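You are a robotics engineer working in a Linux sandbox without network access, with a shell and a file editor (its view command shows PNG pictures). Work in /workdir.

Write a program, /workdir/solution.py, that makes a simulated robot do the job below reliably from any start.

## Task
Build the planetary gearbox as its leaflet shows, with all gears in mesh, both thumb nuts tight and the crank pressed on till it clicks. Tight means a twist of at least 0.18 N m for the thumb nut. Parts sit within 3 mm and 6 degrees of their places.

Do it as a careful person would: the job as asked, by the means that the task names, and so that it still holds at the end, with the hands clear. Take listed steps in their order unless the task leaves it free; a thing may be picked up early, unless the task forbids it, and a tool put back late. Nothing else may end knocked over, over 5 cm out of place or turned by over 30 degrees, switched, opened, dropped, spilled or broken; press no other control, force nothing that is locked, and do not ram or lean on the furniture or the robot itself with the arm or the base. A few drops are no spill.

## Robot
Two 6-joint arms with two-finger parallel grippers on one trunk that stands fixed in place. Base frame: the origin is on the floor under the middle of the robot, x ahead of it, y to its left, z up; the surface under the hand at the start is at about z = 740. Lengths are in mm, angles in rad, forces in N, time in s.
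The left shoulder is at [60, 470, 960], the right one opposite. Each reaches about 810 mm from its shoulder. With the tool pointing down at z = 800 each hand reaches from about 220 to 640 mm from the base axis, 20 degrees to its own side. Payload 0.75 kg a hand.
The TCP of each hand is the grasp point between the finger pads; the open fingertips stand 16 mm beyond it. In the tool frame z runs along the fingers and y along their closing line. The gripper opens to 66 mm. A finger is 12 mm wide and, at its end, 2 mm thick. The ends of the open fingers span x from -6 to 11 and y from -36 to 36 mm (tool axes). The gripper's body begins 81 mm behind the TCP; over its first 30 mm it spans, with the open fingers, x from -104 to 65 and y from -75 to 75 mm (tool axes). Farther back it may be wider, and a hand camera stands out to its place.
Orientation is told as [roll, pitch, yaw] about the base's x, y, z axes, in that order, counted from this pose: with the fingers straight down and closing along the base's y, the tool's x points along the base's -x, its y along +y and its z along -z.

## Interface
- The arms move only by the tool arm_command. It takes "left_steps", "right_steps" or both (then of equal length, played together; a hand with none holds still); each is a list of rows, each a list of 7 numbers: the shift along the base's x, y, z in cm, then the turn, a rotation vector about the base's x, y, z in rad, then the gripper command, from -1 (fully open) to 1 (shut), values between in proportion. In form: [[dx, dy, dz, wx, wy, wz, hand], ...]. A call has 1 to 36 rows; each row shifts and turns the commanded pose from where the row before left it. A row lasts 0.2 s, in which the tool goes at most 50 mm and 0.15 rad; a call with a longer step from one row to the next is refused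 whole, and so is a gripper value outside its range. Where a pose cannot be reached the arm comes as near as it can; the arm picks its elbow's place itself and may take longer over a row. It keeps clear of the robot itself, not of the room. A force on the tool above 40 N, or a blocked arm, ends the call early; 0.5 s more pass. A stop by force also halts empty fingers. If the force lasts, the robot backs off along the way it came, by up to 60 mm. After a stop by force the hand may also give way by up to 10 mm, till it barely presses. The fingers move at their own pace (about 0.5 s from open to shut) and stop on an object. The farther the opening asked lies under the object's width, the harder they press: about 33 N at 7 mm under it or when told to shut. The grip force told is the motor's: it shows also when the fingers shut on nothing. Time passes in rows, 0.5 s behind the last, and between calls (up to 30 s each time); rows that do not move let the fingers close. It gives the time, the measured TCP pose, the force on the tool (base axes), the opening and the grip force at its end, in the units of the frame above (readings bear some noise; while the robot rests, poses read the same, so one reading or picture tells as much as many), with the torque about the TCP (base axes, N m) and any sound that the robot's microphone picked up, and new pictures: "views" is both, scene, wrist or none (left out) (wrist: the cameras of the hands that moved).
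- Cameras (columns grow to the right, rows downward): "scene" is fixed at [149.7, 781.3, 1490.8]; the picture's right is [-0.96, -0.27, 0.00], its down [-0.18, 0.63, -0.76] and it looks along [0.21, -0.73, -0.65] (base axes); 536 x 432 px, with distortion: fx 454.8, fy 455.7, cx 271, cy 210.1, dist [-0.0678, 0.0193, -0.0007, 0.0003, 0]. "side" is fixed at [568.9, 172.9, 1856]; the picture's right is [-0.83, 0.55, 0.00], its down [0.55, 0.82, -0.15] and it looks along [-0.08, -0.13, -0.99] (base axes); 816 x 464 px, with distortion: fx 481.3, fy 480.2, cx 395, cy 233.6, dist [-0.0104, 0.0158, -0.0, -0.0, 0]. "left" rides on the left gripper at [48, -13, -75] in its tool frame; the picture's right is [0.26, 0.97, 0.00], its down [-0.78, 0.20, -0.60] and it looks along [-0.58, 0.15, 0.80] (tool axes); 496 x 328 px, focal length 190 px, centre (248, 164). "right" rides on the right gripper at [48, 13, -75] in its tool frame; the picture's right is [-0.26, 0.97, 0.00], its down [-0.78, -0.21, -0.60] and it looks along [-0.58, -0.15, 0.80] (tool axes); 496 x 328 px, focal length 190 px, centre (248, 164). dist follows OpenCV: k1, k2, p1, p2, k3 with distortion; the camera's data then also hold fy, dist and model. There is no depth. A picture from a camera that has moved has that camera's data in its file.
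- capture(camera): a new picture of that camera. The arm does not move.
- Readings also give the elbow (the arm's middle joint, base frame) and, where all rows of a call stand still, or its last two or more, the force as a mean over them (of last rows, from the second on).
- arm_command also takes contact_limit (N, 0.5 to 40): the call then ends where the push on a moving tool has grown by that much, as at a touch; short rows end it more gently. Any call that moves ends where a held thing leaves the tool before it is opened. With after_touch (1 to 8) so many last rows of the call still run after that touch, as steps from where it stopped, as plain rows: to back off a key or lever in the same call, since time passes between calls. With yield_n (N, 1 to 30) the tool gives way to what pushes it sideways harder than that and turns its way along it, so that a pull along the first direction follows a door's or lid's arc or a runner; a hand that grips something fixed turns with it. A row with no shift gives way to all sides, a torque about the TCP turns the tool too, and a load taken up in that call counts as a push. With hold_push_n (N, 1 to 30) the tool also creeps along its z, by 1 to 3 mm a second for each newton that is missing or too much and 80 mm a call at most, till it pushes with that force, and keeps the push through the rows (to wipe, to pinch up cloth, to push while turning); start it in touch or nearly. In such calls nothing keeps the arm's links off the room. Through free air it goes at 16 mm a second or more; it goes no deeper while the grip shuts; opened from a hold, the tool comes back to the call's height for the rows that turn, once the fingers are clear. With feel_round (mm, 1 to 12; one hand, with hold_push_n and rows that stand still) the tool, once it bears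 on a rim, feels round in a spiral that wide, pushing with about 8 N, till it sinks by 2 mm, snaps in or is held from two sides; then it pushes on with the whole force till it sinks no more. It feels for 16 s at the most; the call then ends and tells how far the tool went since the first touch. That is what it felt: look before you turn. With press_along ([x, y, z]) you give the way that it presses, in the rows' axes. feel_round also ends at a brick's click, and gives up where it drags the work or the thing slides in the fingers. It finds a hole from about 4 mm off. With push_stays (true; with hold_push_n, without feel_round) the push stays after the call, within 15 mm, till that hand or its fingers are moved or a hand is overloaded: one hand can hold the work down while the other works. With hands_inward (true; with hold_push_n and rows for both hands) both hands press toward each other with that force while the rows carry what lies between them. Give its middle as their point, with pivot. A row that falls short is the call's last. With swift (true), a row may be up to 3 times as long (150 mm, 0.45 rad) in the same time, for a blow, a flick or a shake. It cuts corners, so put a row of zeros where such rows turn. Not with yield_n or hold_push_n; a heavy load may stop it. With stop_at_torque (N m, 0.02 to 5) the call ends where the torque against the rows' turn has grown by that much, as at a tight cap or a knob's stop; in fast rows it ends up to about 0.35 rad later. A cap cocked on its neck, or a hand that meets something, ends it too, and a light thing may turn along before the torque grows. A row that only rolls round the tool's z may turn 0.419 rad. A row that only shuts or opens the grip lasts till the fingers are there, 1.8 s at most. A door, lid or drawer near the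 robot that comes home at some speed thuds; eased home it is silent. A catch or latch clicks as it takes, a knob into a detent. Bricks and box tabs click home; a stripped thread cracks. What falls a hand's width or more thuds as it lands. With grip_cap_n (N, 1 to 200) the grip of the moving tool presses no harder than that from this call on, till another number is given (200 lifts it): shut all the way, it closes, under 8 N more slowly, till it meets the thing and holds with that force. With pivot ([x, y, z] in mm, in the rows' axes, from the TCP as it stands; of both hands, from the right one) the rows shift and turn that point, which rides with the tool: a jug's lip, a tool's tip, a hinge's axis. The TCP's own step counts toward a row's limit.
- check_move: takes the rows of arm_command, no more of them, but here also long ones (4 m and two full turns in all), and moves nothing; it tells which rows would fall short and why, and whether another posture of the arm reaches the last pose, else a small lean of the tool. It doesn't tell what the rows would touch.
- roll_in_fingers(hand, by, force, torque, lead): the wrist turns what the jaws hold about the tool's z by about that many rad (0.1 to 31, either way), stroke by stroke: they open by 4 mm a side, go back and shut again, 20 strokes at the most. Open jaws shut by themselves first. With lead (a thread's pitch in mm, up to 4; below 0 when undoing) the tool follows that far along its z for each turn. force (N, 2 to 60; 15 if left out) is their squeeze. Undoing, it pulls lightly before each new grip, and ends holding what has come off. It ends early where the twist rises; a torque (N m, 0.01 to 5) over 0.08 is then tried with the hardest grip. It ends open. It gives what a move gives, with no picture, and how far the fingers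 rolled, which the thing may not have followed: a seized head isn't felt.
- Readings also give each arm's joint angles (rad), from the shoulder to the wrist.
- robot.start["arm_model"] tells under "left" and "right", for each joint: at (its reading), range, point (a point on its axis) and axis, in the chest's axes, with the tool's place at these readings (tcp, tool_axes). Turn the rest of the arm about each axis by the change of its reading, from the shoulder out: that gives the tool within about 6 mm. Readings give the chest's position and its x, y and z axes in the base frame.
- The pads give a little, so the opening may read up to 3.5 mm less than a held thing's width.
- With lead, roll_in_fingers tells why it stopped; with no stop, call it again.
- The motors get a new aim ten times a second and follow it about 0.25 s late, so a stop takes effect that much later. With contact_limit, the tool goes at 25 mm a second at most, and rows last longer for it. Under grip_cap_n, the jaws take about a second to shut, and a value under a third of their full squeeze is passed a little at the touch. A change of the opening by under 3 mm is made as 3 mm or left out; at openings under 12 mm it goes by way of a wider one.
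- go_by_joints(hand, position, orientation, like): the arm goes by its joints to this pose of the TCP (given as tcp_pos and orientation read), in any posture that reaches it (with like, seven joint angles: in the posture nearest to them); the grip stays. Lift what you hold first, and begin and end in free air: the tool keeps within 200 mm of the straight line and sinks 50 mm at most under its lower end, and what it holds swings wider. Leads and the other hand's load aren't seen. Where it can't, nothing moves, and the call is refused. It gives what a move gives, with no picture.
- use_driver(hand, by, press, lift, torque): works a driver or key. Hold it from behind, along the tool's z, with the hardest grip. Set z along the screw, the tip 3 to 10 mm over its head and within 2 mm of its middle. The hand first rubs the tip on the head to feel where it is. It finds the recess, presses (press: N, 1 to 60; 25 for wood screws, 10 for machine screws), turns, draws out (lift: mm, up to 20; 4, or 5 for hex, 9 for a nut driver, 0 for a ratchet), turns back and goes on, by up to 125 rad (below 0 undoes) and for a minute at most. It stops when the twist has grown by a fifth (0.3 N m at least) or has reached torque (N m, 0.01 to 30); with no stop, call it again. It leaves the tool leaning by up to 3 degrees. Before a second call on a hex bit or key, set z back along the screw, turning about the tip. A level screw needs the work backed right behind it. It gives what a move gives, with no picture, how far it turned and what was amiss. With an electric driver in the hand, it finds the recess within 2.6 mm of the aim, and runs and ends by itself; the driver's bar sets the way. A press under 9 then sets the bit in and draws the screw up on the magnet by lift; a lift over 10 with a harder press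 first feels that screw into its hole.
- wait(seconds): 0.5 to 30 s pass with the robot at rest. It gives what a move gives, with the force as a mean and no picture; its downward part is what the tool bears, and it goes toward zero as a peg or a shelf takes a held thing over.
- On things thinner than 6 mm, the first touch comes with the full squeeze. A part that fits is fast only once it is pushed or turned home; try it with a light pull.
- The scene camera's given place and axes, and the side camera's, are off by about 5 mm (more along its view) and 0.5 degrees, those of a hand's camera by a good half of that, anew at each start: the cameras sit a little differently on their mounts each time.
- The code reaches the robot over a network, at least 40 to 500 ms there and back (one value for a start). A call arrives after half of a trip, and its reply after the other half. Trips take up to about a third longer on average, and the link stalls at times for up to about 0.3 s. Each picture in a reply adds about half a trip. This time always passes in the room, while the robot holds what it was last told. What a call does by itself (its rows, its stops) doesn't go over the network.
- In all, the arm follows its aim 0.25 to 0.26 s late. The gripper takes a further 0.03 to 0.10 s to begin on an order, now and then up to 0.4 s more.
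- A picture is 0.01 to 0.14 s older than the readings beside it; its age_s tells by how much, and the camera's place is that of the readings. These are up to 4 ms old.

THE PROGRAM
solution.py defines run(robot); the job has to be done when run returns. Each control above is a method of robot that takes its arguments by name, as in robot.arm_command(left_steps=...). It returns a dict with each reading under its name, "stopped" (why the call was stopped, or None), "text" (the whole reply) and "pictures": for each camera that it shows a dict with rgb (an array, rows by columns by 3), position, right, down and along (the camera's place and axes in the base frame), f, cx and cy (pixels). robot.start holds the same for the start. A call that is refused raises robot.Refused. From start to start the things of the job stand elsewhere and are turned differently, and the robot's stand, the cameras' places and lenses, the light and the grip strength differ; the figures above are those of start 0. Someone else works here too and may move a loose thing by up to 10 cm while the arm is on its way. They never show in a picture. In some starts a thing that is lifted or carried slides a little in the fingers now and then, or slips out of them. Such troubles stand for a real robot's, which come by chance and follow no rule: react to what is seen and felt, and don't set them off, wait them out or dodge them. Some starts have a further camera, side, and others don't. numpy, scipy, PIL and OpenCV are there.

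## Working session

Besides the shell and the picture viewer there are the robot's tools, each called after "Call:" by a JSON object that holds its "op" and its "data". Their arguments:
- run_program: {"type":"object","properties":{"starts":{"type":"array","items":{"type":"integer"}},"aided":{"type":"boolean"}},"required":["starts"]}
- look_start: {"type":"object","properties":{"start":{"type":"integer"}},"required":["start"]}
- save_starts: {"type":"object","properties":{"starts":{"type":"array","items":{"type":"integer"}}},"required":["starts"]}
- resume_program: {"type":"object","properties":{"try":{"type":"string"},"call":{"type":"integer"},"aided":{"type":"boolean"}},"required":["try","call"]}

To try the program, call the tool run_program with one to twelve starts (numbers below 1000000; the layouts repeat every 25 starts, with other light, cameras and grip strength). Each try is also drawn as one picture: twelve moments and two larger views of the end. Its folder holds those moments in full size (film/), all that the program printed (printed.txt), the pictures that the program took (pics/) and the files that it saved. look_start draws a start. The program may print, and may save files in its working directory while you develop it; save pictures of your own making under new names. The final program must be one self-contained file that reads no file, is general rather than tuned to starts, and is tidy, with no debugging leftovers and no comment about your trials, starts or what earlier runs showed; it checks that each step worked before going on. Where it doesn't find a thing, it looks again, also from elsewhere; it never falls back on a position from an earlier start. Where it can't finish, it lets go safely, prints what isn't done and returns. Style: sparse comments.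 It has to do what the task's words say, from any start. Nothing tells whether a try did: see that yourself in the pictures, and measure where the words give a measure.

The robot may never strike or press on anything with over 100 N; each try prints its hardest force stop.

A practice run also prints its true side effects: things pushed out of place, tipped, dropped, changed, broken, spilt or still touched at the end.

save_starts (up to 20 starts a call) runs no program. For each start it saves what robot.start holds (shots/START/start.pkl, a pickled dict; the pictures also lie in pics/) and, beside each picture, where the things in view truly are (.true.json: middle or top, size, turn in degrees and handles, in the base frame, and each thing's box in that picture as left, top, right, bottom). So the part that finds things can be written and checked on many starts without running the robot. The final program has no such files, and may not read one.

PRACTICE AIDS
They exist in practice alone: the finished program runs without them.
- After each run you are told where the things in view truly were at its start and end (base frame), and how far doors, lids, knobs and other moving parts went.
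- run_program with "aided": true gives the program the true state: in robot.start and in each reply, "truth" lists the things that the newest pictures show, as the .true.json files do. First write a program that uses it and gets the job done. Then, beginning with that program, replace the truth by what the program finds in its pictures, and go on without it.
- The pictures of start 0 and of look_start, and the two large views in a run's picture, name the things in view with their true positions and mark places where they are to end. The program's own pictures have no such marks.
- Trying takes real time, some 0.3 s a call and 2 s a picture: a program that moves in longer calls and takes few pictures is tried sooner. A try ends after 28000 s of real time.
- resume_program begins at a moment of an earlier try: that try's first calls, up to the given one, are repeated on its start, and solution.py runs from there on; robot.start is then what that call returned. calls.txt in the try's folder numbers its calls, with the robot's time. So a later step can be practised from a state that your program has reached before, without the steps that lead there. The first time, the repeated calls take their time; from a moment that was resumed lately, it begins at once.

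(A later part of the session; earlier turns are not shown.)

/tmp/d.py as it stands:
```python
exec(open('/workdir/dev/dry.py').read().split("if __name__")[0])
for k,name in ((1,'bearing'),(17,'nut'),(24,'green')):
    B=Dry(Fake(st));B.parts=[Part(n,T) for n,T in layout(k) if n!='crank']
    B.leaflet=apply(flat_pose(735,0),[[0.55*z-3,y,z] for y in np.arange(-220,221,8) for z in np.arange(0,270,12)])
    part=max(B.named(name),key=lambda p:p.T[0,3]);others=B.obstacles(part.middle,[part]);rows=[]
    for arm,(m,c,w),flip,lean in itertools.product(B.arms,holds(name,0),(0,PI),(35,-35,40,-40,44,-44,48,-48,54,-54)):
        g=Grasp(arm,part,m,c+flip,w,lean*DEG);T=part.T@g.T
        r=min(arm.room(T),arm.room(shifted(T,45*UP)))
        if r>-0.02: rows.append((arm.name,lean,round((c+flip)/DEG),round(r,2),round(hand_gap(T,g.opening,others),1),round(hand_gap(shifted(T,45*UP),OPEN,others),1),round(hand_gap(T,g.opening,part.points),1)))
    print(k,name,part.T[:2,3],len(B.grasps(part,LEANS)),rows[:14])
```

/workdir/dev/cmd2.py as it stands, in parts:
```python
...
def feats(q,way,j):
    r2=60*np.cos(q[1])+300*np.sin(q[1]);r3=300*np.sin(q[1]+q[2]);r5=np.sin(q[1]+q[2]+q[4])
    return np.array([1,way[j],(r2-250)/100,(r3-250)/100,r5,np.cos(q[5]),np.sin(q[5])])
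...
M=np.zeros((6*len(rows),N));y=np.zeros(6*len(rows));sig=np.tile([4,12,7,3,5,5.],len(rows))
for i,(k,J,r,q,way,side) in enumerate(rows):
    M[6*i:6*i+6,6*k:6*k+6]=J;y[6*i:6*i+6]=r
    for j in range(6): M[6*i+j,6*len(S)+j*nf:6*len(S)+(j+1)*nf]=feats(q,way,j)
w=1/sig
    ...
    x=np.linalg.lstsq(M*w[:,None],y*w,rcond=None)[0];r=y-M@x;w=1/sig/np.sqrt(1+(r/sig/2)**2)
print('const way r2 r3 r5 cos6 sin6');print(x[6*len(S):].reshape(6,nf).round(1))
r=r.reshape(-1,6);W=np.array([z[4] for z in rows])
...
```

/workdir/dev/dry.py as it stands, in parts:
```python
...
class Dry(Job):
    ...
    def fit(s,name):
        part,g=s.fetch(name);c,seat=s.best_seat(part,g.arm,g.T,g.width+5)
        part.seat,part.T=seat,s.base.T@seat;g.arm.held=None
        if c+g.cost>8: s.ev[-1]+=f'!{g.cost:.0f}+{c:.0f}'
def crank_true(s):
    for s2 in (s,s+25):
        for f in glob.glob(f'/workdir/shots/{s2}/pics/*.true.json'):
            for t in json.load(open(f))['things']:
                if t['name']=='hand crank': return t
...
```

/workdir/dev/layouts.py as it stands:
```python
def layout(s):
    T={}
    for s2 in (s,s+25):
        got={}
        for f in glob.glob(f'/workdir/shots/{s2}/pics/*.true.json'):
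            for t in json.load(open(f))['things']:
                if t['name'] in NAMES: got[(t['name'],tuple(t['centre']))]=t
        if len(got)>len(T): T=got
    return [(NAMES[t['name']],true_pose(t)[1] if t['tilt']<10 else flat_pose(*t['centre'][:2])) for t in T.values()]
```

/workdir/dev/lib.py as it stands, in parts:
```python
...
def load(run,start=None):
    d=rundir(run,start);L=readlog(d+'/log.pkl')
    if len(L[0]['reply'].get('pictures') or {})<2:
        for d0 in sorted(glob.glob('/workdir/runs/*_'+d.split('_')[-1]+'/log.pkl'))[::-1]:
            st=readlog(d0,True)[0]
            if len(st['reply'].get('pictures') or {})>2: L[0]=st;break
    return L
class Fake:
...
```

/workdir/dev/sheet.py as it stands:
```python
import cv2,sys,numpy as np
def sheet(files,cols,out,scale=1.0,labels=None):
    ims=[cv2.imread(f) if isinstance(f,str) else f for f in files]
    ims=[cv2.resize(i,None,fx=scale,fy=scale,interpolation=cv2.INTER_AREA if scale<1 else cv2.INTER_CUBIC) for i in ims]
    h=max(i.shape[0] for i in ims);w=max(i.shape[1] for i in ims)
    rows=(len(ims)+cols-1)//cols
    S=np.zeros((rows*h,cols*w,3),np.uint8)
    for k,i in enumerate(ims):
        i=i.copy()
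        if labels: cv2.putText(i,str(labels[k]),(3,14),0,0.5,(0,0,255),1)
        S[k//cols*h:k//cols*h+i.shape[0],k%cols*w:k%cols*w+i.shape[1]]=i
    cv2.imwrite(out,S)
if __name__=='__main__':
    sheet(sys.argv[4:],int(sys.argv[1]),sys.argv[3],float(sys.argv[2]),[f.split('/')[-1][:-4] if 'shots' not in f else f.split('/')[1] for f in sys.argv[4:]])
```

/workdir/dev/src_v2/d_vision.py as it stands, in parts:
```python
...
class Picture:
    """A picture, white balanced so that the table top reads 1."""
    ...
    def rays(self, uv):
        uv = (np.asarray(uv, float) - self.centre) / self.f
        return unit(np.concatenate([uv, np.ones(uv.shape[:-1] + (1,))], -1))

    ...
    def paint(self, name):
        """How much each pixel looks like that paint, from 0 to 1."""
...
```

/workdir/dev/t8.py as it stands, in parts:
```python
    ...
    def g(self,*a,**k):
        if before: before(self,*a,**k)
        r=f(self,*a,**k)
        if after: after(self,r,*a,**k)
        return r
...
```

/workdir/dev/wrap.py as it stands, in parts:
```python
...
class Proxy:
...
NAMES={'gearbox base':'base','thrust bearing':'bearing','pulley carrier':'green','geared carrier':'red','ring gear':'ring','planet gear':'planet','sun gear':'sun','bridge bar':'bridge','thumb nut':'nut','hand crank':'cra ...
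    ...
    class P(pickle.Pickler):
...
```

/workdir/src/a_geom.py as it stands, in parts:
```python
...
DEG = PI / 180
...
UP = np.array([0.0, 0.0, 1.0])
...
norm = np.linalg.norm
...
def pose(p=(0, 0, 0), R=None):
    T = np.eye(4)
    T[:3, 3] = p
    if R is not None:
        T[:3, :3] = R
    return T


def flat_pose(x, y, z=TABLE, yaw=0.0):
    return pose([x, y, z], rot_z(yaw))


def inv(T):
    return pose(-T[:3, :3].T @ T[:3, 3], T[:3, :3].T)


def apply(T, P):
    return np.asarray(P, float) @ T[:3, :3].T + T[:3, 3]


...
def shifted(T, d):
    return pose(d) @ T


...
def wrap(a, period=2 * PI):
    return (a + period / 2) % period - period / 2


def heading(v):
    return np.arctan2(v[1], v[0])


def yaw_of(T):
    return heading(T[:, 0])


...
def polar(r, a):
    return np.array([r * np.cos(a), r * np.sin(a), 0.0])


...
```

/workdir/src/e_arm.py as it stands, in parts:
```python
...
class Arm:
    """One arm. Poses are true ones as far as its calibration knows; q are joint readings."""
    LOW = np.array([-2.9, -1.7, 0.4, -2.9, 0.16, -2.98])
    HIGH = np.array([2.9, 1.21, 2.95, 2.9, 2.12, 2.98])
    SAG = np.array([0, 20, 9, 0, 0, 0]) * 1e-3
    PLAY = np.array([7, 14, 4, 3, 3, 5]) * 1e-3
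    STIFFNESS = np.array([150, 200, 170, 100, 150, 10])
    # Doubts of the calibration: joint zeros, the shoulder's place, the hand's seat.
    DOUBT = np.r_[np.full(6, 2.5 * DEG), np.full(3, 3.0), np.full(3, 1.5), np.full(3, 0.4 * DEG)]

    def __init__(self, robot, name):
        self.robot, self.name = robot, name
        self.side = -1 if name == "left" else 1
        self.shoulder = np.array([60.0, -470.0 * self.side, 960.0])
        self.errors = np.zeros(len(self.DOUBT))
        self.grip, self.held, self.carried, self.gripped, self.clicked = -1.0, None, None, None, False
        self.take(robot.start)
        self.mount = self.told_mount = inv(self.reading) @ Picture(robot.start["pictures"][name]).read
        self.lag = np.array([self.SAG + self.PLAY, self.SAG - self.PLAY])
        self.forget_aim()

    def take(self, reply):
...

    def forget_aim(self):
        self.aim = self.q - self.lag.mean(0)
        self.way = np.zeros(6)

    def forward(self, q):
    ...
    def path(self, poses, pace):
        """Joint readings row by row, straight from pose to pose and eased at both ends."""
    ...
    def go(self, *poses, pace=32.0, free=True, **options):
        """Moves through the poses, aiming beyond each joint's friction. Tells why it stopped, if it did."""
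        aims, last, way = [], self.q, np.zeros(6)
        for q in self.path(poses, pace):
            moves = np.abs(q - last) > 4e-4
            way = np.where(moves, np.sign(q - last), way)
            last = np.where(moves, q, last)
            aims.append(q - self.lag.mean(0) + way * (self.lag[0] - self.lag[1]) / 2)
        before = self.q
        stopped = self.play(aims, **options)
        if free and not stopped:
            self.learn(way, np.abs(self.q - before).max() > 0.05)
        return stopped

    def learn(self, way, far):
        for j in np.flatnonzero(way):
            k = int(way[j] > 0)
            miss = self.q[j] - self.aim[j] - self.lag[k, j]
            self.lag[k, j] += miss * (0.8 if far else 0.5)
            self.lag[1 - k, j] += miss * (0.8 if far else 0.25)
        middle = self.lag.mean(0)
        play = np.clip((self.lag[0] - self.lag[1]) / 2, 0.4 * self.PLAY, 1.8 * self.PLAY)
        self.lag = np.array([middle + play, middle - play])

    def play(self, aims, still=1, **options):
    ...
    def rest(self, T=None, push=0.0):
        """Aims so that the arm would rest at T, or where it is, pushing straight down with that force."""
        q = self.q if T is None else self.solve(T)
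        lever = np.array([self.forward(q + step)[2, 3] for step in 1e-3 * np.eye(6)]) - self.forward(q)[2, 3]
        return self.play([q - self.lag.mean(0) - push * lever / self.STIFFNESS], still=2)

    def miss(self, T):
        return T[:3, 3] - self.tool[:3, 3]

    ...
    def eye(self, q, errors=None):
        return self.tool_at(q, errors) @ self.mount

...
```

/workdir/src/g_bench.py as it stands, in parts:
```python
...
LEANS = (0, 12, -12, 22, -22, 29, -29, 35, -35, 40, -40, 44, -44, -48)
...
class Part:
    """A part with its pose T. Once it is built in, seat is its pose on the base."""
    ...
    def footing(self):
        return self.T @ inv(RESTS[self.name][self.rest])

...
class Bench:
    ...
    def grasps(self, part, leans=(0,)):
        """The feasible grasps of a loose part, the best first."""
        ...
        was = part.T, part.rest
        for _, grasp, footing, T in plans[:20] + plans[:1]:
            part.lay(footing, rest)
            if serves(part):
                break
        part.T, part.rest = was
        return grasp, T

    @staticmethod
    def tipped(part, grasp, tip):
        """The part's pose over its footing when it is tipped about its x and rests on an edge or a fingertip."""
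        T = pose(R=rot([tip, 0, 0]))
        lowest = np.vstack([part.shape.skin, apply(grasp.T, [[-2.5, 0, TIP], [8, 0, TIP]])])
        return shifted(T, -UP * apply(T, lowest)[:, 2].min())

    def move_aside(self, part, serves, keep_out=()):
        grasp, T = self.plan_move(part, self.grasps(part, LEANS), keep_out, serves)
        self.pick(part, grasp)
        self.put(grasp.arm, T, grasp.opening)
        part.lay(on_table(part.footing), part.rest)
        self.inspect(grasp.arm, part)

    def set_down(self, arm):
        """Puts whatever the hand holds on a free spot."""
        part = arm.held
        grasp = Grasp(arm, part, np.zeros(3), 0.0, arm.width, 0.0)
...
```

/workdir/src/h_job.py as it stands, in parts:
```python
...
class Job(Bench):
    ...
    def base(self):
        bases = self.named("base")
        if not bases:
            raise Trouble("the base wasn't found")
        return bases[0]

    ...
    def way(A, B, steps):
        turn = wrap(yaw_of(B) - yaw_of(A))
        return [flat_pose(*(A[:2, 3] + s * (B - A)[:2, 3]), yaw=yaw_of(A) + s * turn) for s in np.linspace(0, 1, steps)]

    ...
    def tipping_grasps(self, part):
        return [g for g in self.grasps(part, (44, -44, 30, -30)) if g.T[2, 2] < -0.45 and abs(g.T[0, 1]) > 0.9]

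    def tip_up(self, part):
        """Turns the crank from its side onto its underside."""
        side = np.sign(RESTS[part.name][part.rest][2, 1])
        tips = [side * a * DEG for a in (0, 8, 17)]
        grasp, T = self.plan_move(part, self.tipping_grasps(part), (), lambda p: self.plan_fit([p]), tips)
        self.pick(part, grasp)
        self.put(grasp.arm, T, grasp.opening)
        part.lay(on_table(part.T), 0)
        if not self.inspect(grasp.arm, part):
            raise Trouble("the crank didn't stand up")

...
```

```bash
cd /workdir; for s in 1 2 3; do ls -l --time-style=full-iso runs/031_start$s | awk '{print $7,$9}' | sort | sed -n '2p;$p' | cut -c1-8,19-; tail -1 runs/031_start$s/calls.txt | cut -c1-100; ls runs/031_start$s/pics | wc -l; done; ls -l --time-style=full-iso solution.py; ls -l --time-style=full-iso runs/030*/ | tail -3; for s in 1 2 3; do grep -E 'lower|feel|inserted' runs/031_start$s/notes.txt | grep -B1 -A1 feel | cut -c1-110; done
```

```text
00:00:00 calls.txt
21:13:00 film
1138 1927.4 s arm_command
624
00:00:00 calls.txt
21:24:10 film
1339 2485.2 s arm_command
674
00:00:00 calls.txt
21:14:11 film
1179 1899.8 s arm_command
614
-rw-r--r-- 1 agent agent 85200 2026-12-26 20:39:28.653347540 +0000 solution.py
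-rw-r--r-- 1 agent agent    84578 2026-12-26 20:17:48.912306972 +0000 solution.py
-rw-r--r-- 1 agent agent    89360 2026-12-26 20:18:57.628144238 +0000 state49.pkl
-rw-r--r-- 1 agent agent    93812 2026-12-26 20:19:53.444740659 +0000 state97.pkl
[344] lower planet short 5.1 miss [-1.8 -2.5] F [-3.7 -6.4  3.2]
[345] feel ['the right tool went since the first touch: [-3.4, -4.5, -12.9]'] False
[345] inserted planet [-2.2 -1.3 -1.1]
--
[626] lower sun short 7.8 miss [-1.1 -0.6] F [-3.8 -4.6  7.4]
[627] feel ['the right tool went since the first touch: [-1.6, -1.2, -9.6]'] False
[627] inserted sun [-0.4 -0.3 -1.5]
[659] lower bridge short 20.6 miss [-1.8 -2.4] F [ 0.9  1.9 12. ]
[660] feel ['the right tool went since the first touch: [-1.7, -2.0, -17.5]'] False
[660] inserted bridge [0.3 0.5 3.1]
[253] lower ring short 60.7 miss [-0.6 -0.4] F [-1.9  5.5  9.4]
[254] feel ['the left tool went since the first touch: [-1.0, 1.5, -61.3]'] False
[254] inserted ring [ 0.3  1.7 -0.2]
--
[378] lower red short 13.2 miss [-1.7 -0.7] F [-0.3 -0.8 11.6]
[379] feel ['the right tool went since the first touch: [-5.5, -7.4, -13.0]'] False
[379] inserted red [-4.8 -3.6 -0.6]
--
[633] lower bridge short 20.2 miss [-1.2 -1.6] F [ 0.8  0.6 13.9]
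[634] feel ['the right tool went since the first touch: [-0.1, -0.1, -9.7]'] False
[660] lower bridge short -0.5 miss [-0.7 -0.9] F [0.3 0.8 5.8]
[411] lower planet short 6.7 miss [0.3 0.5] F [-2.5 -4.2  8.7]
[412] feel ['the right tool went since the first touch: [-1.5, 0.0, -11.4]'] False
[412] inserted planet [-1.5  1.5 -0.7]
--
[655] lower planet short 7.0 miss [-1.8 -2.3] F [-1.4 -2.3  9. ]
[656] feel ['the right tool went since the first touch: [-0.2, -0.8, -0.3]'] True
[677] lower planet short 0.1 miss [-0.  -1.9] F [0.5 0.3 5.4]
--
[718] lower sun short 14.4 miss [-2.3 -3.7] F [-0.8 -1.5 10.1]
[719] feel ['the right tool went since the first touch: [-1.1, -5.3, -1.3]'] True
[743] lower sun short 13.1 miss [-2.1 -3.3] F [4.3 7.6 2.7]
[744] feel ['the right tool went since the first touch: [0.6, 0.1, -0.1]'] True
[766] lower sun short 12.6 miss [-1.6 -2.6] F [-5.8 -8.5  9.5]
[767] feel ['the right tool went since the first touch: [-2.5, -3.7, -13.9]'] False
[767] inserted sun [-1.1  0.3 -1.3]
--
[1005] lower nut short 8.0 miss [-0.8  1.8] F [ 0.2 -0.2  1.4]
[1006] feel ['the left tool went since the first touch: [-9.7, 5.6, -0.4]'] True
[1006] inserted nut [-3.3  8.6  4.3]
```

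```bash
cd /workdir; cat > /tmp/x.py <<'EOF'
exec(open('/workdir/dev/lib.py').read())
L=load(31,3)
for e in L:
    if e['kind']=='call' and 'feel_round' in e['args']:
        t=e['reply']['text'].split('\n');print(e['n'],e['reply']['stopped'],[l for l in t if not l.startswith(('left_','right_','chest','t:'))])
EOF
python3 /tmp/x.py | cut -c1-500
```

```text
412 stopped in row 5 (right hand): it sank and bears again, or is held from two sides; the commanded pose is now the measured one ["right joints allow a turn about the tool's z of: [4.538, -1.571]", 'the right tool went since the first touch: [-1.5, 0.0, -11.4]', 'stopped in row 5 (right hand): it sank and bears again, or is held from two sides; the commanded pose is now the measured one']
656 None ["right joints allow a turn about the tool's z of: [4.538, -1.396]", 'the right tool went since the first touch: [-0.2, -0.8, -0.3]']
719 None ["right joints allow a turn about the tool's z of: [3.142, -2.967]", 'the right tool went since the first touch: [-1.1, -5.3, -1.3]']
744 None ["right joints allow a turn about the tool's z of: [2.443, -3.491]", 'the right tool went since the first touch: [0.6, 0.1, -0.1]']
767 stopped in row 5 (right hand): it sank and bears again, or is held from two sides; the commanded pose is now the measured one ["right joints allow a turn about the tool's z of: [2.618, -3.316]", 'the right tool went since the first touch: [-2.5, -3.7, -13.9]', 'stopped in row 5 (right hand): it sank and bears again, or is held from two sides; the commanded pose is now the measured one']
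1006 None ["left joints allow a turn about the tool's z of: [3.142, -2.967]", 'the left tool went since the first touch: [-9.7, 5.6, -0.4]']
```

```bash
cd /workdir; cat > dev/catch.py <<'EOF'
exec(open('/workdir/dev/lib.py').read())
# state of the truth just before and after each lowering of a part
for rs in sys.argv[1:]:
    L=load(*rs.split(':'));last=None;n=0;pend=None
    def T(e,name): return [t for t in e['reply'].get('truth') or [] if NAMES.get(t['name'])==name]
    for e in L:
        if e['kind']=='call' and e['name']=='capture': last=e
        if e['kind']=='note' and ' lower ' in e['text']:
            name=e['text'].split()[2]
            if name not in('sun','red','planet') or not T(last,'base'): continue
            b=T(last,'base')[0];B=inv(flat_pose(*b['centre'][:2],0,b['yaw']*DEG))
            c=[t for t in T(last,name) if norm(np.array(t['centre'][:2])-b['centre'][:2])<45]
            if not c: continue
            p=max(c,key=lambda t:t['centre'][2]);car=T(last,'red' if name=='sun' or (name=='planet' and p['centre'][2]>812) else 'green')
            if not car: continue
            cy=car[0]['yaw']-b['yaw'];py=p['yaw']-b['yaw'];q=apply(B,p['centre'])
            if name=='planet':
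                a=cy+120*round(wrap(heading(q)/DEG-cy,360)/120);ph=wrap(py-15+2*a,30);q=q-polar(30,a*DEG)
            else: ph=wrap(py-4*cy,30)
            print(rs,e['text'][:62],'| off',q[:2].round(1),'phase',round(ph),'tilt',p['tilt'])
EOF
python3 dev/catch.py 31:1 31:2 31:3
```

```text
31:1 [310] lower planet short -1.4 miss [ 0.1 -1. ] F [-1.6 -2.3  1 | off [-0.3 -0.7] phase 2 tilt 1
31:1 [344] lower planet short 5.1 miss [-1.8 -2.5] F [-3.7 -6.4  3. | off [-2.  -3.2] phase -1 tilt 0
31:1 [377] lower planet short -2.5 miss [-2.1  0.3] F [-0.7 -0.1  1 | off [ 1.4 -1. ] phase 0 tilt 0
31:1 [416] lower red short -0.6 miss [-0.2 -0. ] F [-4.9  7.8  5. ] | off [5.9 4.2] phase -8 tilt 0
31:1 [484] lower planet short -2.2 miss [-0.9 -0.5] F [1.4 2.1 1.9] | off [ 0.3 -0.4] phase -2 tilt 0
31:1 [505] lower planet short -0.7 miss [-0.9 -0.2] F [-2.2 -0.7  4 | off [17.5 -3.7] phase -10 tilt 0
31:1 [530] lower planet short 0.6 miss [0.2 0.1] F [-0.3 -0.3 10.6] | off [-1.7 -0.6] phase 0 tilt 0
31:1 [551] lower planet short -0.3 miss [-1.9 -1.3] F [-5.4 -1.8  6 | off [-6.1 16.6] phase -7 tilt 0
31:1 [584] lower planet short 2.5 miss [-0.9  0.2] F [-5.2 -6.6  9. | off [-0.6 -1.5] phase 1 tilt 1
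31:1 [626] lower sun short 7.8 miss [-1.1 -0.6] F [-3.8 -4.6  7.4] | off [-0.9  0.4] phase 0 tilt 1
31:2 [293] lower planet short -2.8 miss [ 0.1 -0.2] F [-1.1 -1.4  1 | off [ 0.8 -0.6] phase -1 tilt 1
31:2 [323] lower planet short -4.5 miss [-0.3  0. ] F [ 2.1  4.6 -3 | off [0.4 0.4] phase 0 tilt 0
31:2 [346] lower planet short -2.1 miss [-0.  -0.3] F [-0.5 -1.3  2 | off [-0.3 -0.2] phase 0 tilt 0
31:2 [378] lower red short 13.2 miss [-1.7 -0.7] F [-0.3 -0.8 11.6] | off [ 3.9 -6.8] phase -15 tilt 1
31:2 [435] lower planet short -0.6 miss [-0.8 -0.4] F [-5.  -1.8  5 | off [-0.5 -0.3] phase 2 tilt 0
31:2 [467] lower planet short -3.5 miss [-0.   0.1] F [-0.5 -1.5  1 | off [ 0.6 -0.4] phase -1 tilt 0
31:2 [491] lower planet short 0.1 miss [-0.7  0.8] F [-4.7  3.4  4. | off [-6.1 17.1] phase -14 tilt 0
31:2 [523] lower planet short 0.6 miss [-2.  -0.3] F [-1.2  2.2  3. | off [ 2.  -0.3] phase -3 tilt 0
31:2 [543] lower planet short 0.8 miss [-1.9  1.5] F [-2.1  1.6  4. | off [-12.2 -14. ] phase -14 tilt 0
31:2 [571] lower planet short 3.2 miss [-0.2 -0.2] F [-1.2  2.4 10. | off [1.  0.1] phase -3 tilt 0
31:2 [603] lower sun short -1.0 miss [0.2 0.6] F [ 5.3 -9.3 -0.9] | off [-1.3 -0.6] phase -2 tilt 0
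31:3 [295] lower planet short -3.3 miss [0.2 0.2] F [-0.1  0.3  1.4 | off [-0.6 -0.5] phase 0 tilt 1
31:3 [375] lower planet short -0.1 miss [-0.  -0.4] F [-4.  -6.4  1 | off [0.  1.1] phase -1 tilt 0
31:3 [411] lower planet short 6.7 miss [0.3 0.5] F [-2.5 -4.2  8.7] | off [-3.2  0.9] phase 0 tilt 0
31:3 [481] lower red short -0.9 miss [ 0.7 -0.6] F [0.1 1.8 8. ] | off [-0.7  7.2] phase -2 tilt 0
31:3 [565] lower planet short -3.5 miss [ 0.6 -0.4] F [-6.3 -9.3  0 | off [-1.1  0.8] phase 1 tilt 1
31:3 [599] lower planet short -2.5 miss [-0.4  0. ] F [0.8 0.1 2. ] | off [-0.5 -1.4] phase 0 tilt 0
31:3 [619] lower planet short 0.7 miss [-1.8  0.2] F [-5.5 -1.8  7. | off [-1.4 -1.1] phase 3 tilt 0
31:3 [655] lower planet short 7.0 miss [-1.8 -2.3] F [-1.4 -2.3  9. | off [-4.1  0.2] phase -1 tilt 0
31:3 [677] lower planet short 0.1 miss [-0.  -1.9] F [0.5 0.3 5.4] | off [2.2 1.1] phase 8 tilt 1
31:3 [718] lower sun short 14.4 miss [-2.3 -3.7] F [-0.8 -1.5 10.1] | off [-0.7  0.7] phase -10 tilt 2
31:3 [743] lower sun short 13.1 miss [-2.1 -3.3] F [4.3 7.6 2.7] | off [0.1 1.4] phase -1 tilt 1
31:3 [766] lower sun short 12.6 miss [-1.6 -2.6] F [-5.8 -8.5  9.5] | off [-0.7  0.7] phase 0 tilt 0
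```

```bash
cd /workdir; cat dev/fits.py dev/zoom.py; cat > dev/loc.py <<'EOF'
exec(open('/workdir/dev/lib.py').read())
L=load(*sys.argv[1].split(':'));a,b=int(sys.argv[2]),int(sys.argv[3]);np.set_printoptions(precision=1)
n=0
for e in L:
    if e['kind']=='call': n=e['n']
    if not a<=n<=b: continue
    if e['kind']=='call' and e['name']=='capture':
        t=e['reply'].get('truth') or [];bs=[x for x in t if NAMES.get(x['name'])=='base']
        print(n,'truth',[(NAMES[x['name']][:3],*x['centre'][:2],x['yaw']) for x in t if bs and NAMES.get(x['name']) in sys.argv[4:] and norm(np.array(x['centre'][:2])-bs[0]['centre'][:2])<70])
    elif e['kind']=='fit' and e['who'] in('locate','check_hold'):
        W=e['eye']@e['T']@(e['parts'][0][1]);print('    ',e['parts'][0][0],'%.2f %.2f'%(e['score'],e['share']),W[:3,3],round(yaw_of(W)/DEG,1))
    elif e['kind']=='go': print('     miss',e['miss'])
    elif e['kind']=='note': print('  >>',e['text'][:110])
EOF
python3 dev/loc.py 31:3 396 413 base green planet
```

```text
exec(open('/workdir/dev/lib.py').read())
def shots(L):
    return {e['n']:e for e in L if e['kind']=='call' and e['name']=='capture'}
def show(L,ns,scale=1.6,cols=2,marks=True,crop=None):
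    S=shots(L);ims=[];lab=[]
    for n in ns:
        e=S[n];h=e['args']['camera'];pic=Picture(e['reply']['pictures'][h])
        items=[(SHAPES[nm],f['T']@p) for f in L if f['kind']=='fit' and f['n']==n and f['who'] in('locate','check_hold','sight','seated') for nm,p in f['parts']] if marks else []
        im=overlay(pic,items,box=scale)
        if crop: im=im[int(crop[1]*scale):int(crop[3]*scale),int(crop[0]*scale):int(crop[2]*scale)]
        ims.append(im);lab.append(n)
    sheet(ims,cols,'/workdir/dev/v/a.png',labels=lab)
def table(L,a=0,b=9999):
    for f in L:
        if f['kind']=='fit' and a<=f['n']<=b and f['who'] in('locate','check_hold'):
            W=f['eye']@f['T'] if f['who']=='locate' else f['mount']@f['T'];d=offset(f['T0'],f['T'])
            print(f['n'],f['who'][:5],f['parts'][0][0],'sc %.2f sh %.2f n%d'%(f['score'],f['share'],f['count']),W[:3,3],'yaw %.1f'%(yaw_of(W)/DEG),'d',d[:3],d[3:]/DEG)
if __name__=='__main__':
    r=sys.argv[1].split(':');L=load(*r)
    if sys.argv[2]=='t': table(L,*map(int,sys.argv[3:]))
    else: show(L,list(map(int,sys.argv[3:])),marks=sys.argv[2]=='m')
exec(open('/workdir/dev/fits.py').read().split("if __name__")[0])
# python3 dev/zoom.py name half RUN:START:n ... : raw and overlay, cropped round the part
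name,half=sys.argv[1],int(sys.argv[2]);ims=[];ov=[];lab=[];cache={}
for spec in sys.argv[3:]:
    r,s,n=spec.split(':');n=int(n)
    if (r,s) not in cache: cache={(r,s):load(r,s)}
    L=cache[r,s];e=shots(L)[n];pic=Picture(e['reply']['pictures'][e['args']['camera']])
    f=max((f for f in L if f['kind']=='fit' and f['n']==n and any(nm==name for nm,_ in f['parts'])),key=lambda f:f['score'])
    T=f['T']@next(p for nm,p in f['parts'] if nm==name);c=pic.project(apply(T,(SHAPES[name].low+SHAPES[name].high)/2));k=130/half
    def crop(im,z): return cv2.getRectSubPix(im,(260,260),tuple(float(v) for v in (c+0.5)*z))
    ims.append(crop(cv2.resize(pic.raw[:,:,::-1].astype(np.uint8),None,fx=k,fy=k,interpolation=cv2.INTER_CUBIC),k))
    ov.append(crop(overlay(pic,[(SHAPES[name],T)],box=k),k));lab.append(f"{s}:{n} {f['score']:.2f}")
sheet(ims+ov,len(ims),'/workdir/dev/v/a.png',labels=lab*2)
     miss [0.4 1.8 0.9]
     miss [ 0.7  0.2 -0.1]
     miss [ 0.  -0.4  1.6]
     miss [0.7 1.  2. ]
     miss [0.7 1.1 2.2]
     miss [-0.1  1.8 -0.5]
402 truth [('bas', 345.0, 3.0, -129.0), ('gre', 350.0, -1.0, -39.0), ('pla', 371.0, -12.0, -24.0), ('pla', 350.0, 33.0, 159.0), ('pla', 317.0, -8.0, 64.0)]
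     planet 0.58 0.85 [375.6 -11.9 794.5] 66.4
     base 0.63 0.43 [350.    3.6 739.9] 50.7
     green 0.07 0.13 [350.    3.5 758.9] 79.6
     miss [-1.  -1.3 -3. ]
     miss [-0.9 -1.1 -1.7]
     miss [1.3 1.6 0.9]
     miss [ 0.2 -0.3 -1.6]
     miss [0.6 0.3 0.3]
     miss [-0.2  0.   1.1]
409 truth [('bas', 345.0, 3.0, -129.0), ('gre', 350.0, -1.0, -39.0), ('pla', 371.0, -14.0, -24.0), ('pla', 350.0, 33.0, 159.0), ('pla', 317.0, -8.0, 64.0)]
     planet 0.60 0.85 [375.2 -14.1 796. ] 66.1
     base 0.65 0.42 [350.2   3.7 740. ] 50.7
     green 0.05 0.13 [350.2   3.7 759. ] 79.7
     miss [-0.1 -0.3 -0.1]
     miss [-0.3 -0.5  6.8]
  >> [411] lower planet short 6.7 miss [0.3 0.5] F [-2.5 -4.2  8.7]
  >> [412] STOP stopped in row 5 (right hand): it sank and bears again, or is held from two sides; the commanded po
  >> [412] feel ['the right tool went since the first touch: [-1.5, 0.0, -11.4]'] False
  >> [412] inserted planet [-1.5  1.5 -0.7]
```

```bash
cd /workdir; cat > dev/cmd3.py <<'EOF'
import sys
src=open('/workdir/dev/cmd2.py').read().split("print('const")[0].replace("for i,(k,J,r,q,way,side)","for i,(k,J,r,q,way,side)").replace("    for j in range(6): M[6*i+j,6*len(S)+j*nf:6*len(S)+(j+1)*nf]=feats(q,way,j)","    for j in range(6): M[6*i+j,6*len(S)+j*nf:6*len(S)+(j+1)*nf]=feats(q,way,j)*(1 if j<5 else np.array([0,1,0,0,0,0,0]))")
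exec(src)
r=r.reshape(-1,6);W=np.array([z[4] for z in rows]);K=np.array([z[0] for z in rows]);Q=np.array([z[3] for z in rows])
dq=np.abs(np.diff(Q,axis=0,prepend=Q[:1]))
for j in range(6):
    idx=np.flatnonzero((W[:,j]!=0)&(np.abs(r[:,j])<40));a,b=idx[:-1],idx[1:];ok=K[a]==K[b];a,b=a[ok],b[ok];same=W[a,j]==W[b,j]
    print(j,'autocorr same %.2f opp %.2f'%(np.corrcoef(r[a[same],j],r[b[same],j])[0,1],np.corrcoef(r[a[~same],j],r[b[~same],j])[0,1]),
      '| way*res by size',[('%.1f/%.1f'%((r[m,j]*W[m,j]).mean(),r[m,j].std())) for lo,hi in((.01,.02),(.02,.05),(.05,.15),(.15,9)) for m in [idx[(dq[idx,j]>lo)&(dq[idx,j]<=hi)]]])
for k in range(len(S)):
    m=K==k
    if m.sum()>50: print(S[k][:3],'play',[round(float(-np.median((r[:,j]*W[:,j])[m&(W[:,j]!=0)])-x[6*len(S)+j*nf+1]),1) for j in range(6)])
EOF
python3 dev/cmd3.py 31:1 31:2 31:3
```

```text
0 autocorr same 0.52 opp 0.33 | way*res by size ['0.1/3.8', '-0.1/2.8', '-0.3/2.8', '0.2/3.3']
1 autocorr same 0.29 opp 0.26 | way*res by size ['-0.3/8.6', '-0.3/9.8', '0.7/8.1', '1.8/8.8']
2 autocorr same 0.41 opp 0.41 | way*res by size ['0.8/7.7', '1.1/11.0', '-0.4/8.7', '-0.5/8.5']
3 autocorr same 0.21 opp 0.23 | way*res by size ['0.5/3.3', '-0.3/3.4', '-0.4/5.4', '-2.0/3.8']
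4 autocorr same 0.30 opp 0.31 | way*res by size ['1.6/5.9', '-0.3/5.7', '-0.8/5.6', '-0.2/6.4']
5 autocorr same 0.19 opp 0.09 | way*res by size ['2.2/5.6', '1.2/5.6', '0.2/6.2', '-0.7/5.0']
('31:1', 'left', 0) play [4.6, 10.6, 5.6, 0.7, 0.4, 5.7]
('31:1', 'left', 808) play [5.7, 8.8, 3.5, 0.9, 0.7, 5.0]
('31:1', 'right', 0) play [4.7, 13.3, 5.2, 1.2, -0.3, 2.6]
('31:1', 'right', 345) play [4.9, 12.4, 6.3, 2.0, -0.2, 3.3]
('31:1', 'right', 660) play [4.5, 10.5, 4.9, 1.2, 2.5, 4.3]
('31:2', 'left', 0) play [4.5, 10.7, 5.2, -1.3, 1.3, 5.2]
('31:2', 'left', 254) play [3.4, 14.2, 6.7, -0.1, 2.0, 7.0]
('31:2', 'left', 799) play [3.8, 10.3, 6.3, 0.8, 0.3, 5.1]
('31:2', 'right', 0) play [5.4, 11.7, 5.4, 0.7, 0.6, 3.9]
('31:2', 'right', 634) play [4.5, 9.8, 7.8, 1.3, 1.6, 3.0]
('31:2', 'right', 1197) play [4.7, 12.4, 3.6, 2.9, -1.8, 2.3]
('31:3', 'left', 0) play [4.1, 10.5, 4.8, -1.3, 0.5, 2.6]
('31:3', 'right', 0) play [3.5, 11.3, 5.4, 0.8, -0.0, 2.8]
('31:3', 'right', 412) play [3.4, 12.8, 2.8, -1.0, -0.2, 4.4]
('31:3', 'right', 767) play [4.5, 9.1, 6.1, 1.8, 1.3, 3.3]
```

```bash
cd /workdir; cp -r src dev/src_v3; cat dev/dry.py; cat > /tmp/x.py <<'EOF'
exec(open('/workdir/dev/lib.py').read())
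for s in (1,2,3):
    L=load(31,s)
    if s==1: print([j['range'] for j in L[0]['reply']['arm_model']['left']['joints']] if 'joints' in L[0]['reply']['arm_model']['left'] else L[0]['reply']['arm_model']['left'].keys())
    sc=np.array([(e['n'],e['score'],e['share']) for e in L if e['kind']=='fit' and e['who']=='locate' and e['parts'][0][0]=='base'])
    print(s,len(sc),np.percentile(sc[:,1],[0,3,10,50,90]),[(int(n),round(float(x),2)) for n,x,_ in sc if x<0.45])
EOF
python3 /tmp/x.py
```

```text
exec(open('/workdir/dev/lib.py').read());exec(open('/workdir/dev/layouts.py').read())
st=pickle.load(open('/workdir/shots/0/start.pkl','rb'))
class Dry(Job):
    def pick(s,part,g):
        g.arm.held,g.arm.carried=part,inv(g.T);s.ev.append(f"{part.name[:2]}{g.arm.name[0].upper()}"+(f"{g.lean/DEG:.0f}" if g.lean else ''))
    def put(s,arm,T,o): arm.held.T=T;arm.held=None;s.ev[-1]='('+s.ev[-1]+')'
    def inspect(s,*a): return True
    def move_base(s,g,goal): s.base.T=goal;s.ev.append(f"[base{g.arm.name[0]}{g.lean/DEG:.0f} {yaw_of(goal)/DEG:.0f}]")
    def fit(s,name):
        part,g=s.fetch(name);c,seat=s.best_seat(part,g.arm,g.T,g.width+5)
        part.seat,part.T=seat,s.base.T@seat;g.arm.held=None
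        if c+g.cost>8: s.ev[-1]+=f'!{g.cost:.0f}+{c:.0f}'
def crank_true(s):
    for s2 in (s,s+25):
        for f in glob.glob(f'/workdir/shots/{s2}/pics/*.true.json'):
            for t in json.load(open(f))['things']:
                if t['name']=='hand crank': return t
if __name__=='__main__':
  for k in map(int,sys.argv[1:]):
    B=Dry(Fake(st));B.ev=[];t0=time.time()
    for n,T in layout(k):
        if n=='crank':
            t=crank_true(k);F=flat_pose(*t['centre'][:2],yaw=t['yaw']*DEG)
            B.parts.append(Part(n,F@pose([-15,10,0]),2))
        else: B.parts.append(Part(n,T))
    rng=np.random.default_rng(k)
    for n in ('crank','nut'):
      while len(B.named(n))<COUNT[n]:
        F=flat_pose(rng.uniform(290,640),rng.uniform(-300,300),yaw=rng.uniform(0,6.3));p=Part(n,F,2*(n=='crank'))
        if min(norm(q.points[::3,None,:2]-p.points[None,::9,:2],axis=2).min() for q in B.parts)>25 and not any(overlap(q.name,q.T,n,F) for q in B.parts): B.parts.append(p)
    B.leaflet=apply(flat_pose(735,0),[[0.55*z-3,y,z] for y in np.arange(-220,221,8) for z in np.arange(0,270,12)])
    try:
        B.bring_base()
        for n in ORDER:
            if B.loose(n): B.fit(n)
            else: B.ev.append('-'+n)
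    except (Trouble,IndexError) as e: B.ev.append('FAIL '+str(e))
    print(k,len(B.parts),f'{time.time()-t0:.0f}s',' '.join(B.ev),flush=True)
dict_keys(['at', 'range', 'point', 'axis', 'slides', 'tcp', 'tool_axes'])
1 101 [0.13 0.16 0.52 0.62 0.78] [(896, 0.16), (956, 0.15), (1017, 0.16), (1135, 0.13)]
2 118 [0.22 0.32 0.51 0.6  0.79] [(508, 0.42), (510, 0.42), (517, 0.39), (520, 0.42), (927, 0.24), (987, 0.24), (1084, 0.22), (1144, 0.24)]
3 97 [0.25 0.39 0.5  0.57 0.75] [(545, 0.38), (547, 0.39), (554, 0.39), (561, 0.38), (1010, 0.25)]
```

```bash
cd /workdir; python3 - <<'EOF'
import pickle
st=pickle.load(open('shots/0/start.pkl','rb'));print(st['arm_model']['left']['range'])
import re
p='src/e_arm.py';s=open(p).read()
s=s.replace("""    SAG = np.array([0, 20, 9, 0, 0, 0]) * 1e-3
    PLAY = np.array([7, 14, 4, 3, 3, 5]) * 1e-3
""","""    PLAY = np.array([5.5, 12.5, 5, 2, 2, 4.5]) * 1e-3
""")
s=s.replace("""        self.lag = np.array([self.SAG + self.PLAY, self.SAG - self.PLAY])
        self.forget_aim()
""","""        self.forget_aim()
""")
s=s.replace("""    def forget_aim(self):
        self.aim = self.q - self.lag.mean(0)
        self.way = np.zeros(6)
""","""    @staticmethod
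    def lifted(q):
        \"\"\"The aim that leaves the joints at q under the arm's own weight.\"\"\"
        upper, fore = 60 * np.cos(q[1]) + 300 * np.sin(q[1]), 300 * np.sin(q[1] + q[2])
        return q - 1e-3 * np.array([0, 0.065 * (upper + fore) - 9, 0.04 * fore - 4, 0, 0, 0])

    def forget_aim(self):
        \"\"\"After a stop the robot aims at where the arm is. The lag is each joint's, falling and rising.\"\"\"
        self.aim, self.lag = self.lifted(self.q), np.array([self.PLAY, -self.PLAY])
""")
s=s.replace("aims.append(q - self.lag.mean(0) + way","aims.append(self.lifted(q) - self.lag.mean(0) + way")
s=s.replace("""        for j in np.flatnonzero(way):
            k = int(way[j] > 0)
            miss = self.q[j] - self.aim[j] - self.lag[k, j]
            self.lag[k, j] += miss * (0.8 if far else 0.5)
            self.lag[1 - k, j] += miss * (0.8 if far else 0.25)
""","""        if far:
            self.lag = 0.4 * self.lag + 0.6 * np.array([self.PLAY, -self.PLAY])
        for j in np.flatnonzero(way):
            k = int(way[j] > 0)
            miss = self.lifted(self.q)[j] - self.aim[j] - self.lag[k, j]
            self.lag[k, j] += miss * (0.3 if far else 0.45)
            self.lag[1 - k, j] += miss * (0.3 if far else 0.2)
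""")
s=s.replace("return self.play([q - self.lag.mean(0) - push","return self.play([self.lifted(q) - self.lag.mean(0) - push")
s=s.replace("""    def miss(self, T):""","""    def feel(self):
        \"\"\"Feels round for the way down, and leaves the robot aiming at where the arm then is.\"\"\"
        if not self.play([], still=5, hold_push_n=5, feel_round=4):
            self.forget_aim()
            self.go(shifted(self.tool, 10 * UP), pace=3, free=False, contact_limit=0.5)

    def miss(self, T):""")
open(p,'w').write(s)
EOF
grep -n "SAG" src/*.py; python3 dev/dry.py 4 6 9 20 21
```

```text
[[-3.05433, 3.05433], [-1.81514, 1.22173], [0.0, 0.0], [0.03491, 3.10669], [-3.05433, 3.05433], [-1.8326, 2.19911], [-3.05433, 3.05433]]
4 17 6s (suL) (brL) [baser-22 -140] beL (grR-22) grR riL plR plR plR reR riL!6+2 plR (plR-12) plR (plR-40) plR suL brL nuL nuL FAIL there is no way to move the crank
6 17 30s (plR) (brL) [basel-12 20] (beL-35) beL grR riL plR plR plR (reR-29) reR riL plR plR plR suR brL nuL nuL FAIL there is no way to move the crank
9 17 25s (brR) [baser-12 -130] beR grR riL plR plR plR (reR-29) reR riL plR plR (plR-22) plR suR brR nuL (nuL-22) nuL (crL-12) (crL-44) crL
20 17 32s (grR) (brR) [basel0 50] beL grR riL plL plR plR (reL-12) reL riL plR plR plR (suR-12) suR brR nuL nuL (crR) (crR30) crR
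21 17 32s (riL) (suL) (crR) [baser0 -130] (beR-12) beR grR riL plR plR plR reR riL plR plR (plR-22) plR suL brR nuL (nuR-35) nuR (crR30) crR
```

```bash
cd /workdir; grep -h "crank \[" runs/031*/notes.txt | cut -c1-200; cat > /tmp/x.py <<'EOF'
exec(open('/workdir/dev/dry.py').read().split("if __name__")[0])
for k in range(25):
    t=crank_true(k)
    print(k,t and (t['centre'],t['yaw'],t['tilt'],t['size']),end=' | ' if k%2==0 else '\n')
EOF
python3 /tmp/x.py
```

```text
[49] crank [(2, array([ 398.2, -165.6]), 28)] leaflet [ 686.8 -187.3  740. ] [702.2 252.5 740. ]
[49] crank [(2, array([502.6, -56.1]), -67)] leaflet [737.4 -99.7 740. ] [706.7 339.3 740. ]
[1309] inserted crank [1.6 0.7 0.3]
[49] crank [(2, array([ 597.7, -136.7]), 42)] leaflet [ 729.5 -342.5  740. ] [729.5  97.5 740. ]
0 None | 1 ([421.0, -171.0, 750.0], 27.0, 92, [54.0, 24.0, 32.0])
2 None | 3 None
4 None | 5 None
6 None | 7 None
8 None | 9 None
10 None | 11 None
12 None | 13 None
14 None | 15 None
16 None | 17 None
18 None | 19 None
20 None | 21 None
22 None | 23 None
24 None | 
```

```bash
cd /workdir; cat > /tmp/x.py <<'EOF'
exec(open('/workdir/dev/lib.py').read())
out={}
for s in range(40):
    f=f'/workdir/shots/{s}/start.pkl'
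    if not os.path.exists(f): continue
    st=pickle.load(open(f,'rb'))
    for cam in('side','scene'):
        if cam not in st['pictures']: continue
        sh=st['pictures'][cam];p=Picture(sh);m=(p.paint('orange')>0.5).astype(np.uint8)
        n,lab,stt,cen=cv2.connectedComponentsWithStats(cv2.morphologyEx(m,cv2.MORPH_OPEN,np.ones((2,2))))
        c=[]
        for i in range(1,n):
            r=p.read[:3,:3]@p.rays(cen[i]);P=p.read[:3,3]+r*(755-p.read[2,3])/r[2]
            if 220<P[0]<720 and abs(P[1])<600 and stt[i,4]>25: c.append((stt[i,4],P))
        if c: a,P=max(c,key=lambda x:x[0]);out.setdefault(s%25,[]).append((int(P[0]),int(P[1])));break
print(out)
EOF
python3 /tmp/x.py
```

```text
{0: [(571, -158), (556, -130)], 1: [(442, -167), (421, -148)], 2: [(492, -77), (493, -79)], 3: [(602, -131), (613, -125)], 4: [(361, -285), (370, -282)], 5: [(526, -98), (521, -94)], 6: [(504, -171), (497, -159)], 7: [(378, -274), (396, -288)], 8: [(255, 47), (274, 45)], 9: [(687, -467), (680, -470)], 10: [(279, 5), (256, 0)], 11: [(389, -37), (388, -35)], 12: [(498, -345), (492, -358)], 13: [(266, -117), (275, -121)], 14: [(490, -439), (489, -419)], 15: [(347, 35)], 16: [(438, -257)], 17: [(296, -251)], 18: [(505, -156)], 19: [(294, -160)], 20: [(305, -165)], 21: [(295, -345)], 22: [(399, -407)], 23: [(299, -89)], 24: [(485, -240)]}
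```

```bash
cd /workdir; cat > dev/dry2.py <<'EOF'
exec(open('/workdir/dev/dry.py').read().split("if __name__")[0])
P=[(565,-145),(607,-128),(523,-96),(265,46),(683,-468),(495,-350),(640,-60)]
for x,y in P:
    out=[]
    for yaw in range(0,360,30):
        B=Dry(Fake(st));B.ev=[]
        B.parts=[Part('base',flat_pose(352,0,yaw=0.6)),Part('crank',flat_pose(x,y,yaw=yaw*DEG)@pose([-15,10,0]),2)];B.base.seat=np.eye(4)
        if x<300: B.base.T=flat_pose(375,-30,yaw=0.6)
        B.leaflet=apply(flat_pose(735,0),[[0.55*z-3,y,z] for y in np.arange(-220,221,8) for z in np.arange(0,270,12)])
        try: B.fit('crank');out.append(str(len(B.ev)))
        except Trouble as e: out.append('F'+str(len(B.ev)))
    print(x,y,' '.join(out),flush=True)
EOF
time python3 dev/dry2.py
```

```text
565 -145 2 3 3 3 4 F1 3 3 2 2 F0 2
607 -128 3 3 3 4 4 F1 3 3 3 2 F0 2
523 -96 2 2 3 3 F5 F1 F1 3 2 2 2 2
265 46 2 F0 F0 2 2 2 2 3 2 2 2 2
Still running in the background as job /tmp/bash_jobs.1000/0c27bd15b7f5 (pid 5583).
```

View /workdir/shots/9/pics/000_scene.png

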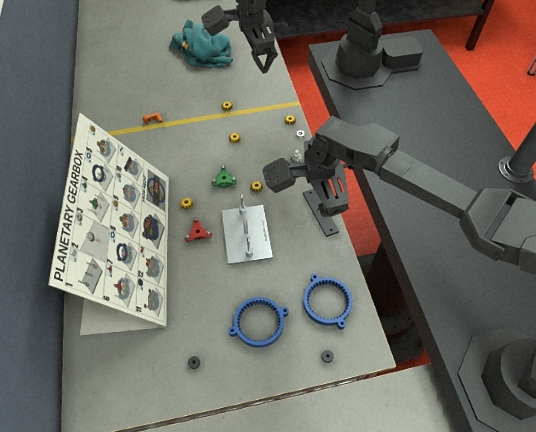

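```bash
kill -- -$(cat /tmp/bash_jobs.1000/0c27bd15b7f5/pid); cd /workdir; cat > /tmp/x.py <<'EOF'
exec(open('/workdir/dev/dry.py').read().split("if __name__")[0])
import cProfile,pstats
def mk(x,y,yaw):
    B=Dry(Fake(st));B.ev=[]
    B.parts=[Part('base',flat_pose(352,0,yaw=0.6)),Part('crank',flat_pose(x,y,yaw=yaw*DEG)@pose([-15,10,0]),2)];B.base.seat=np.eye(4)
    if x<300: B.base.T=flat_pose(375,-30,yaw=0.6)
    B.leaflet=apply(flat_pose(735,0),[[0.55*z-3,y,z] for y in np.arange(-220,221,8) for z in np.arange(0,270,12)]);return B
for c in ((565,-145,300),(265,46,30),(523,-96,150)):
    B=mk(*c);p=B.parts[1];t0=time.time()
    G=B.grasps(p,LEANS);print(c,[(g.arm.name[0],round(g.lean/DEG),g.width,round(g.cost,1)) for g in G][:8],'tip',[(g.arm.name[0],round(g.lean/DEG)) for g in B.tipping_grasps(p)],time.time()-t0)
pr=cProfile.Profile();pr.enable()
try: B.fit('crank')
except Trouble as e: print(e,B.ev,p.footing[:2,3],yaw_of(p.footing)/DEG,[(g.arm.name[0],round(g.lean/DEG)) for g in B.tipping_grasps(p)])
pr.disable();pstats.Stats(pr).sort_stats('cumtime').print_stats(10)
EOF
python3 /tmp/x.py | cut -c1-260 | grep -v '^$'
```

```text
(565, -145, 300) [('r', -12, 54.0, np.float64(2.8)), ('r', -22, 54.0, np.float64(3.2)), ('r', -29, 54.0, np.float64(3.8)), ('r', -35, 54.0, np.float64(5.0))] tip [('r', -30)] 0.03139066696166992
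(265, 46, 30) [('r', 0, 12.0, np.float64(1.6)), ('l', 0, 54.0, np.float64(1.7)), ('l', 0, 12.0, np.float64(1.7)), ('l', 0, 12.0, np.float64(1.7)), ('r', 0, 12.0, np.float64(2.1)), ('r', 0, 54.0, np.float64(2.2)), ('r', -12, 12.0, np.float64(2.4)), ('l', 12, 12
(523, -96, 150) [('r', -12, 54.0, np.float64(2.8)), ('r', -12, 12.0, np.float64(3.2)), ('r', 12, 12.0, np.float64(3.3)), ('r', -22, 54.0, np.float64(3.4)), ('r', 12, 54.0, np.float64(3.4)), ('r', 0, 54.0, np.float64(3.6)), ('r', -22, 12.0, np.float64(3.6)), ('
there is no way to move the crank ['(crR-12)'] [ 483. -215.] 150.0 [('r', -30)]
         9575470 function calls (9574278 primitive calls) in 14.786 seconds
   Ordered by: cumulative time
   List reduced from 183 to 10 due to restriction <10>
   ncalls  tottime  percall  cumtime  percall filename:lineno(function)
        1    0.000    0.000   14.773   14.773 <string>:9(fit)
        1    0.000    0.000   14.773   14.773 <string>:1442(fetch)
        2    0.379    0.190   14.575    7.287 <string>:1260(plan_move)
        1    0.000    0.000   14.128   14.128 <string>:1464(tip_up)
    21926    0.136    0.000    8.789    0.000 <string>:1148(reach_cost)
    69703    0.148    0.000    7.356    0.000 <string>:588(room)
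    69930    0.340    0.000    6.913    0.000 <string>:584(solve)
    69930    1.778    0.000    4.627    0.000 <string>:567(joints)
    42777    0.784    0.000    3.827    0.000 <string>:491(hand_gap)
   299439    0.826    0.000    1.955    0.000 <string>:498(<genexpr>)
```

```bash
cd /workdir; python3 - <<'EOF'
p='src/h_job.py';s=open(p).read()
s=s.replace("self.grasps(part, (44, -44, 30, -30)) if g.T[2, 2] < -0.45 and","self.grasps(part, (-44, -36, -29, 38, 29, 21)) if g.T[2, 2] < -0.3 and")
s=s.replace("for a in (0, 8, 17)]","for a in (0, 9, 18, 27)]")
open(p,'w').write(s)
EOF
sed -i 's/for yaw in range(0,360,30)/for yaw in range(0,360,40)/' dev/dry2.py; timeout 500 python3 dev/dry2.py
```

```text
565 -145 2 3 3 3 3 3 2 2 2
607 -128 3 3 3 3 3 3 3 2 2
523 -96 2 3 3 3 3 3 2 2 2
265 46 2 2 2 2 2 2 2 2 2
683 -468 3 3 3 3 3 3 2 2 2
495 -350 2 2 2 2 2 2 2 2 2
640 -60 F0 3 F0 3 F0 3 F0 F0 2
```

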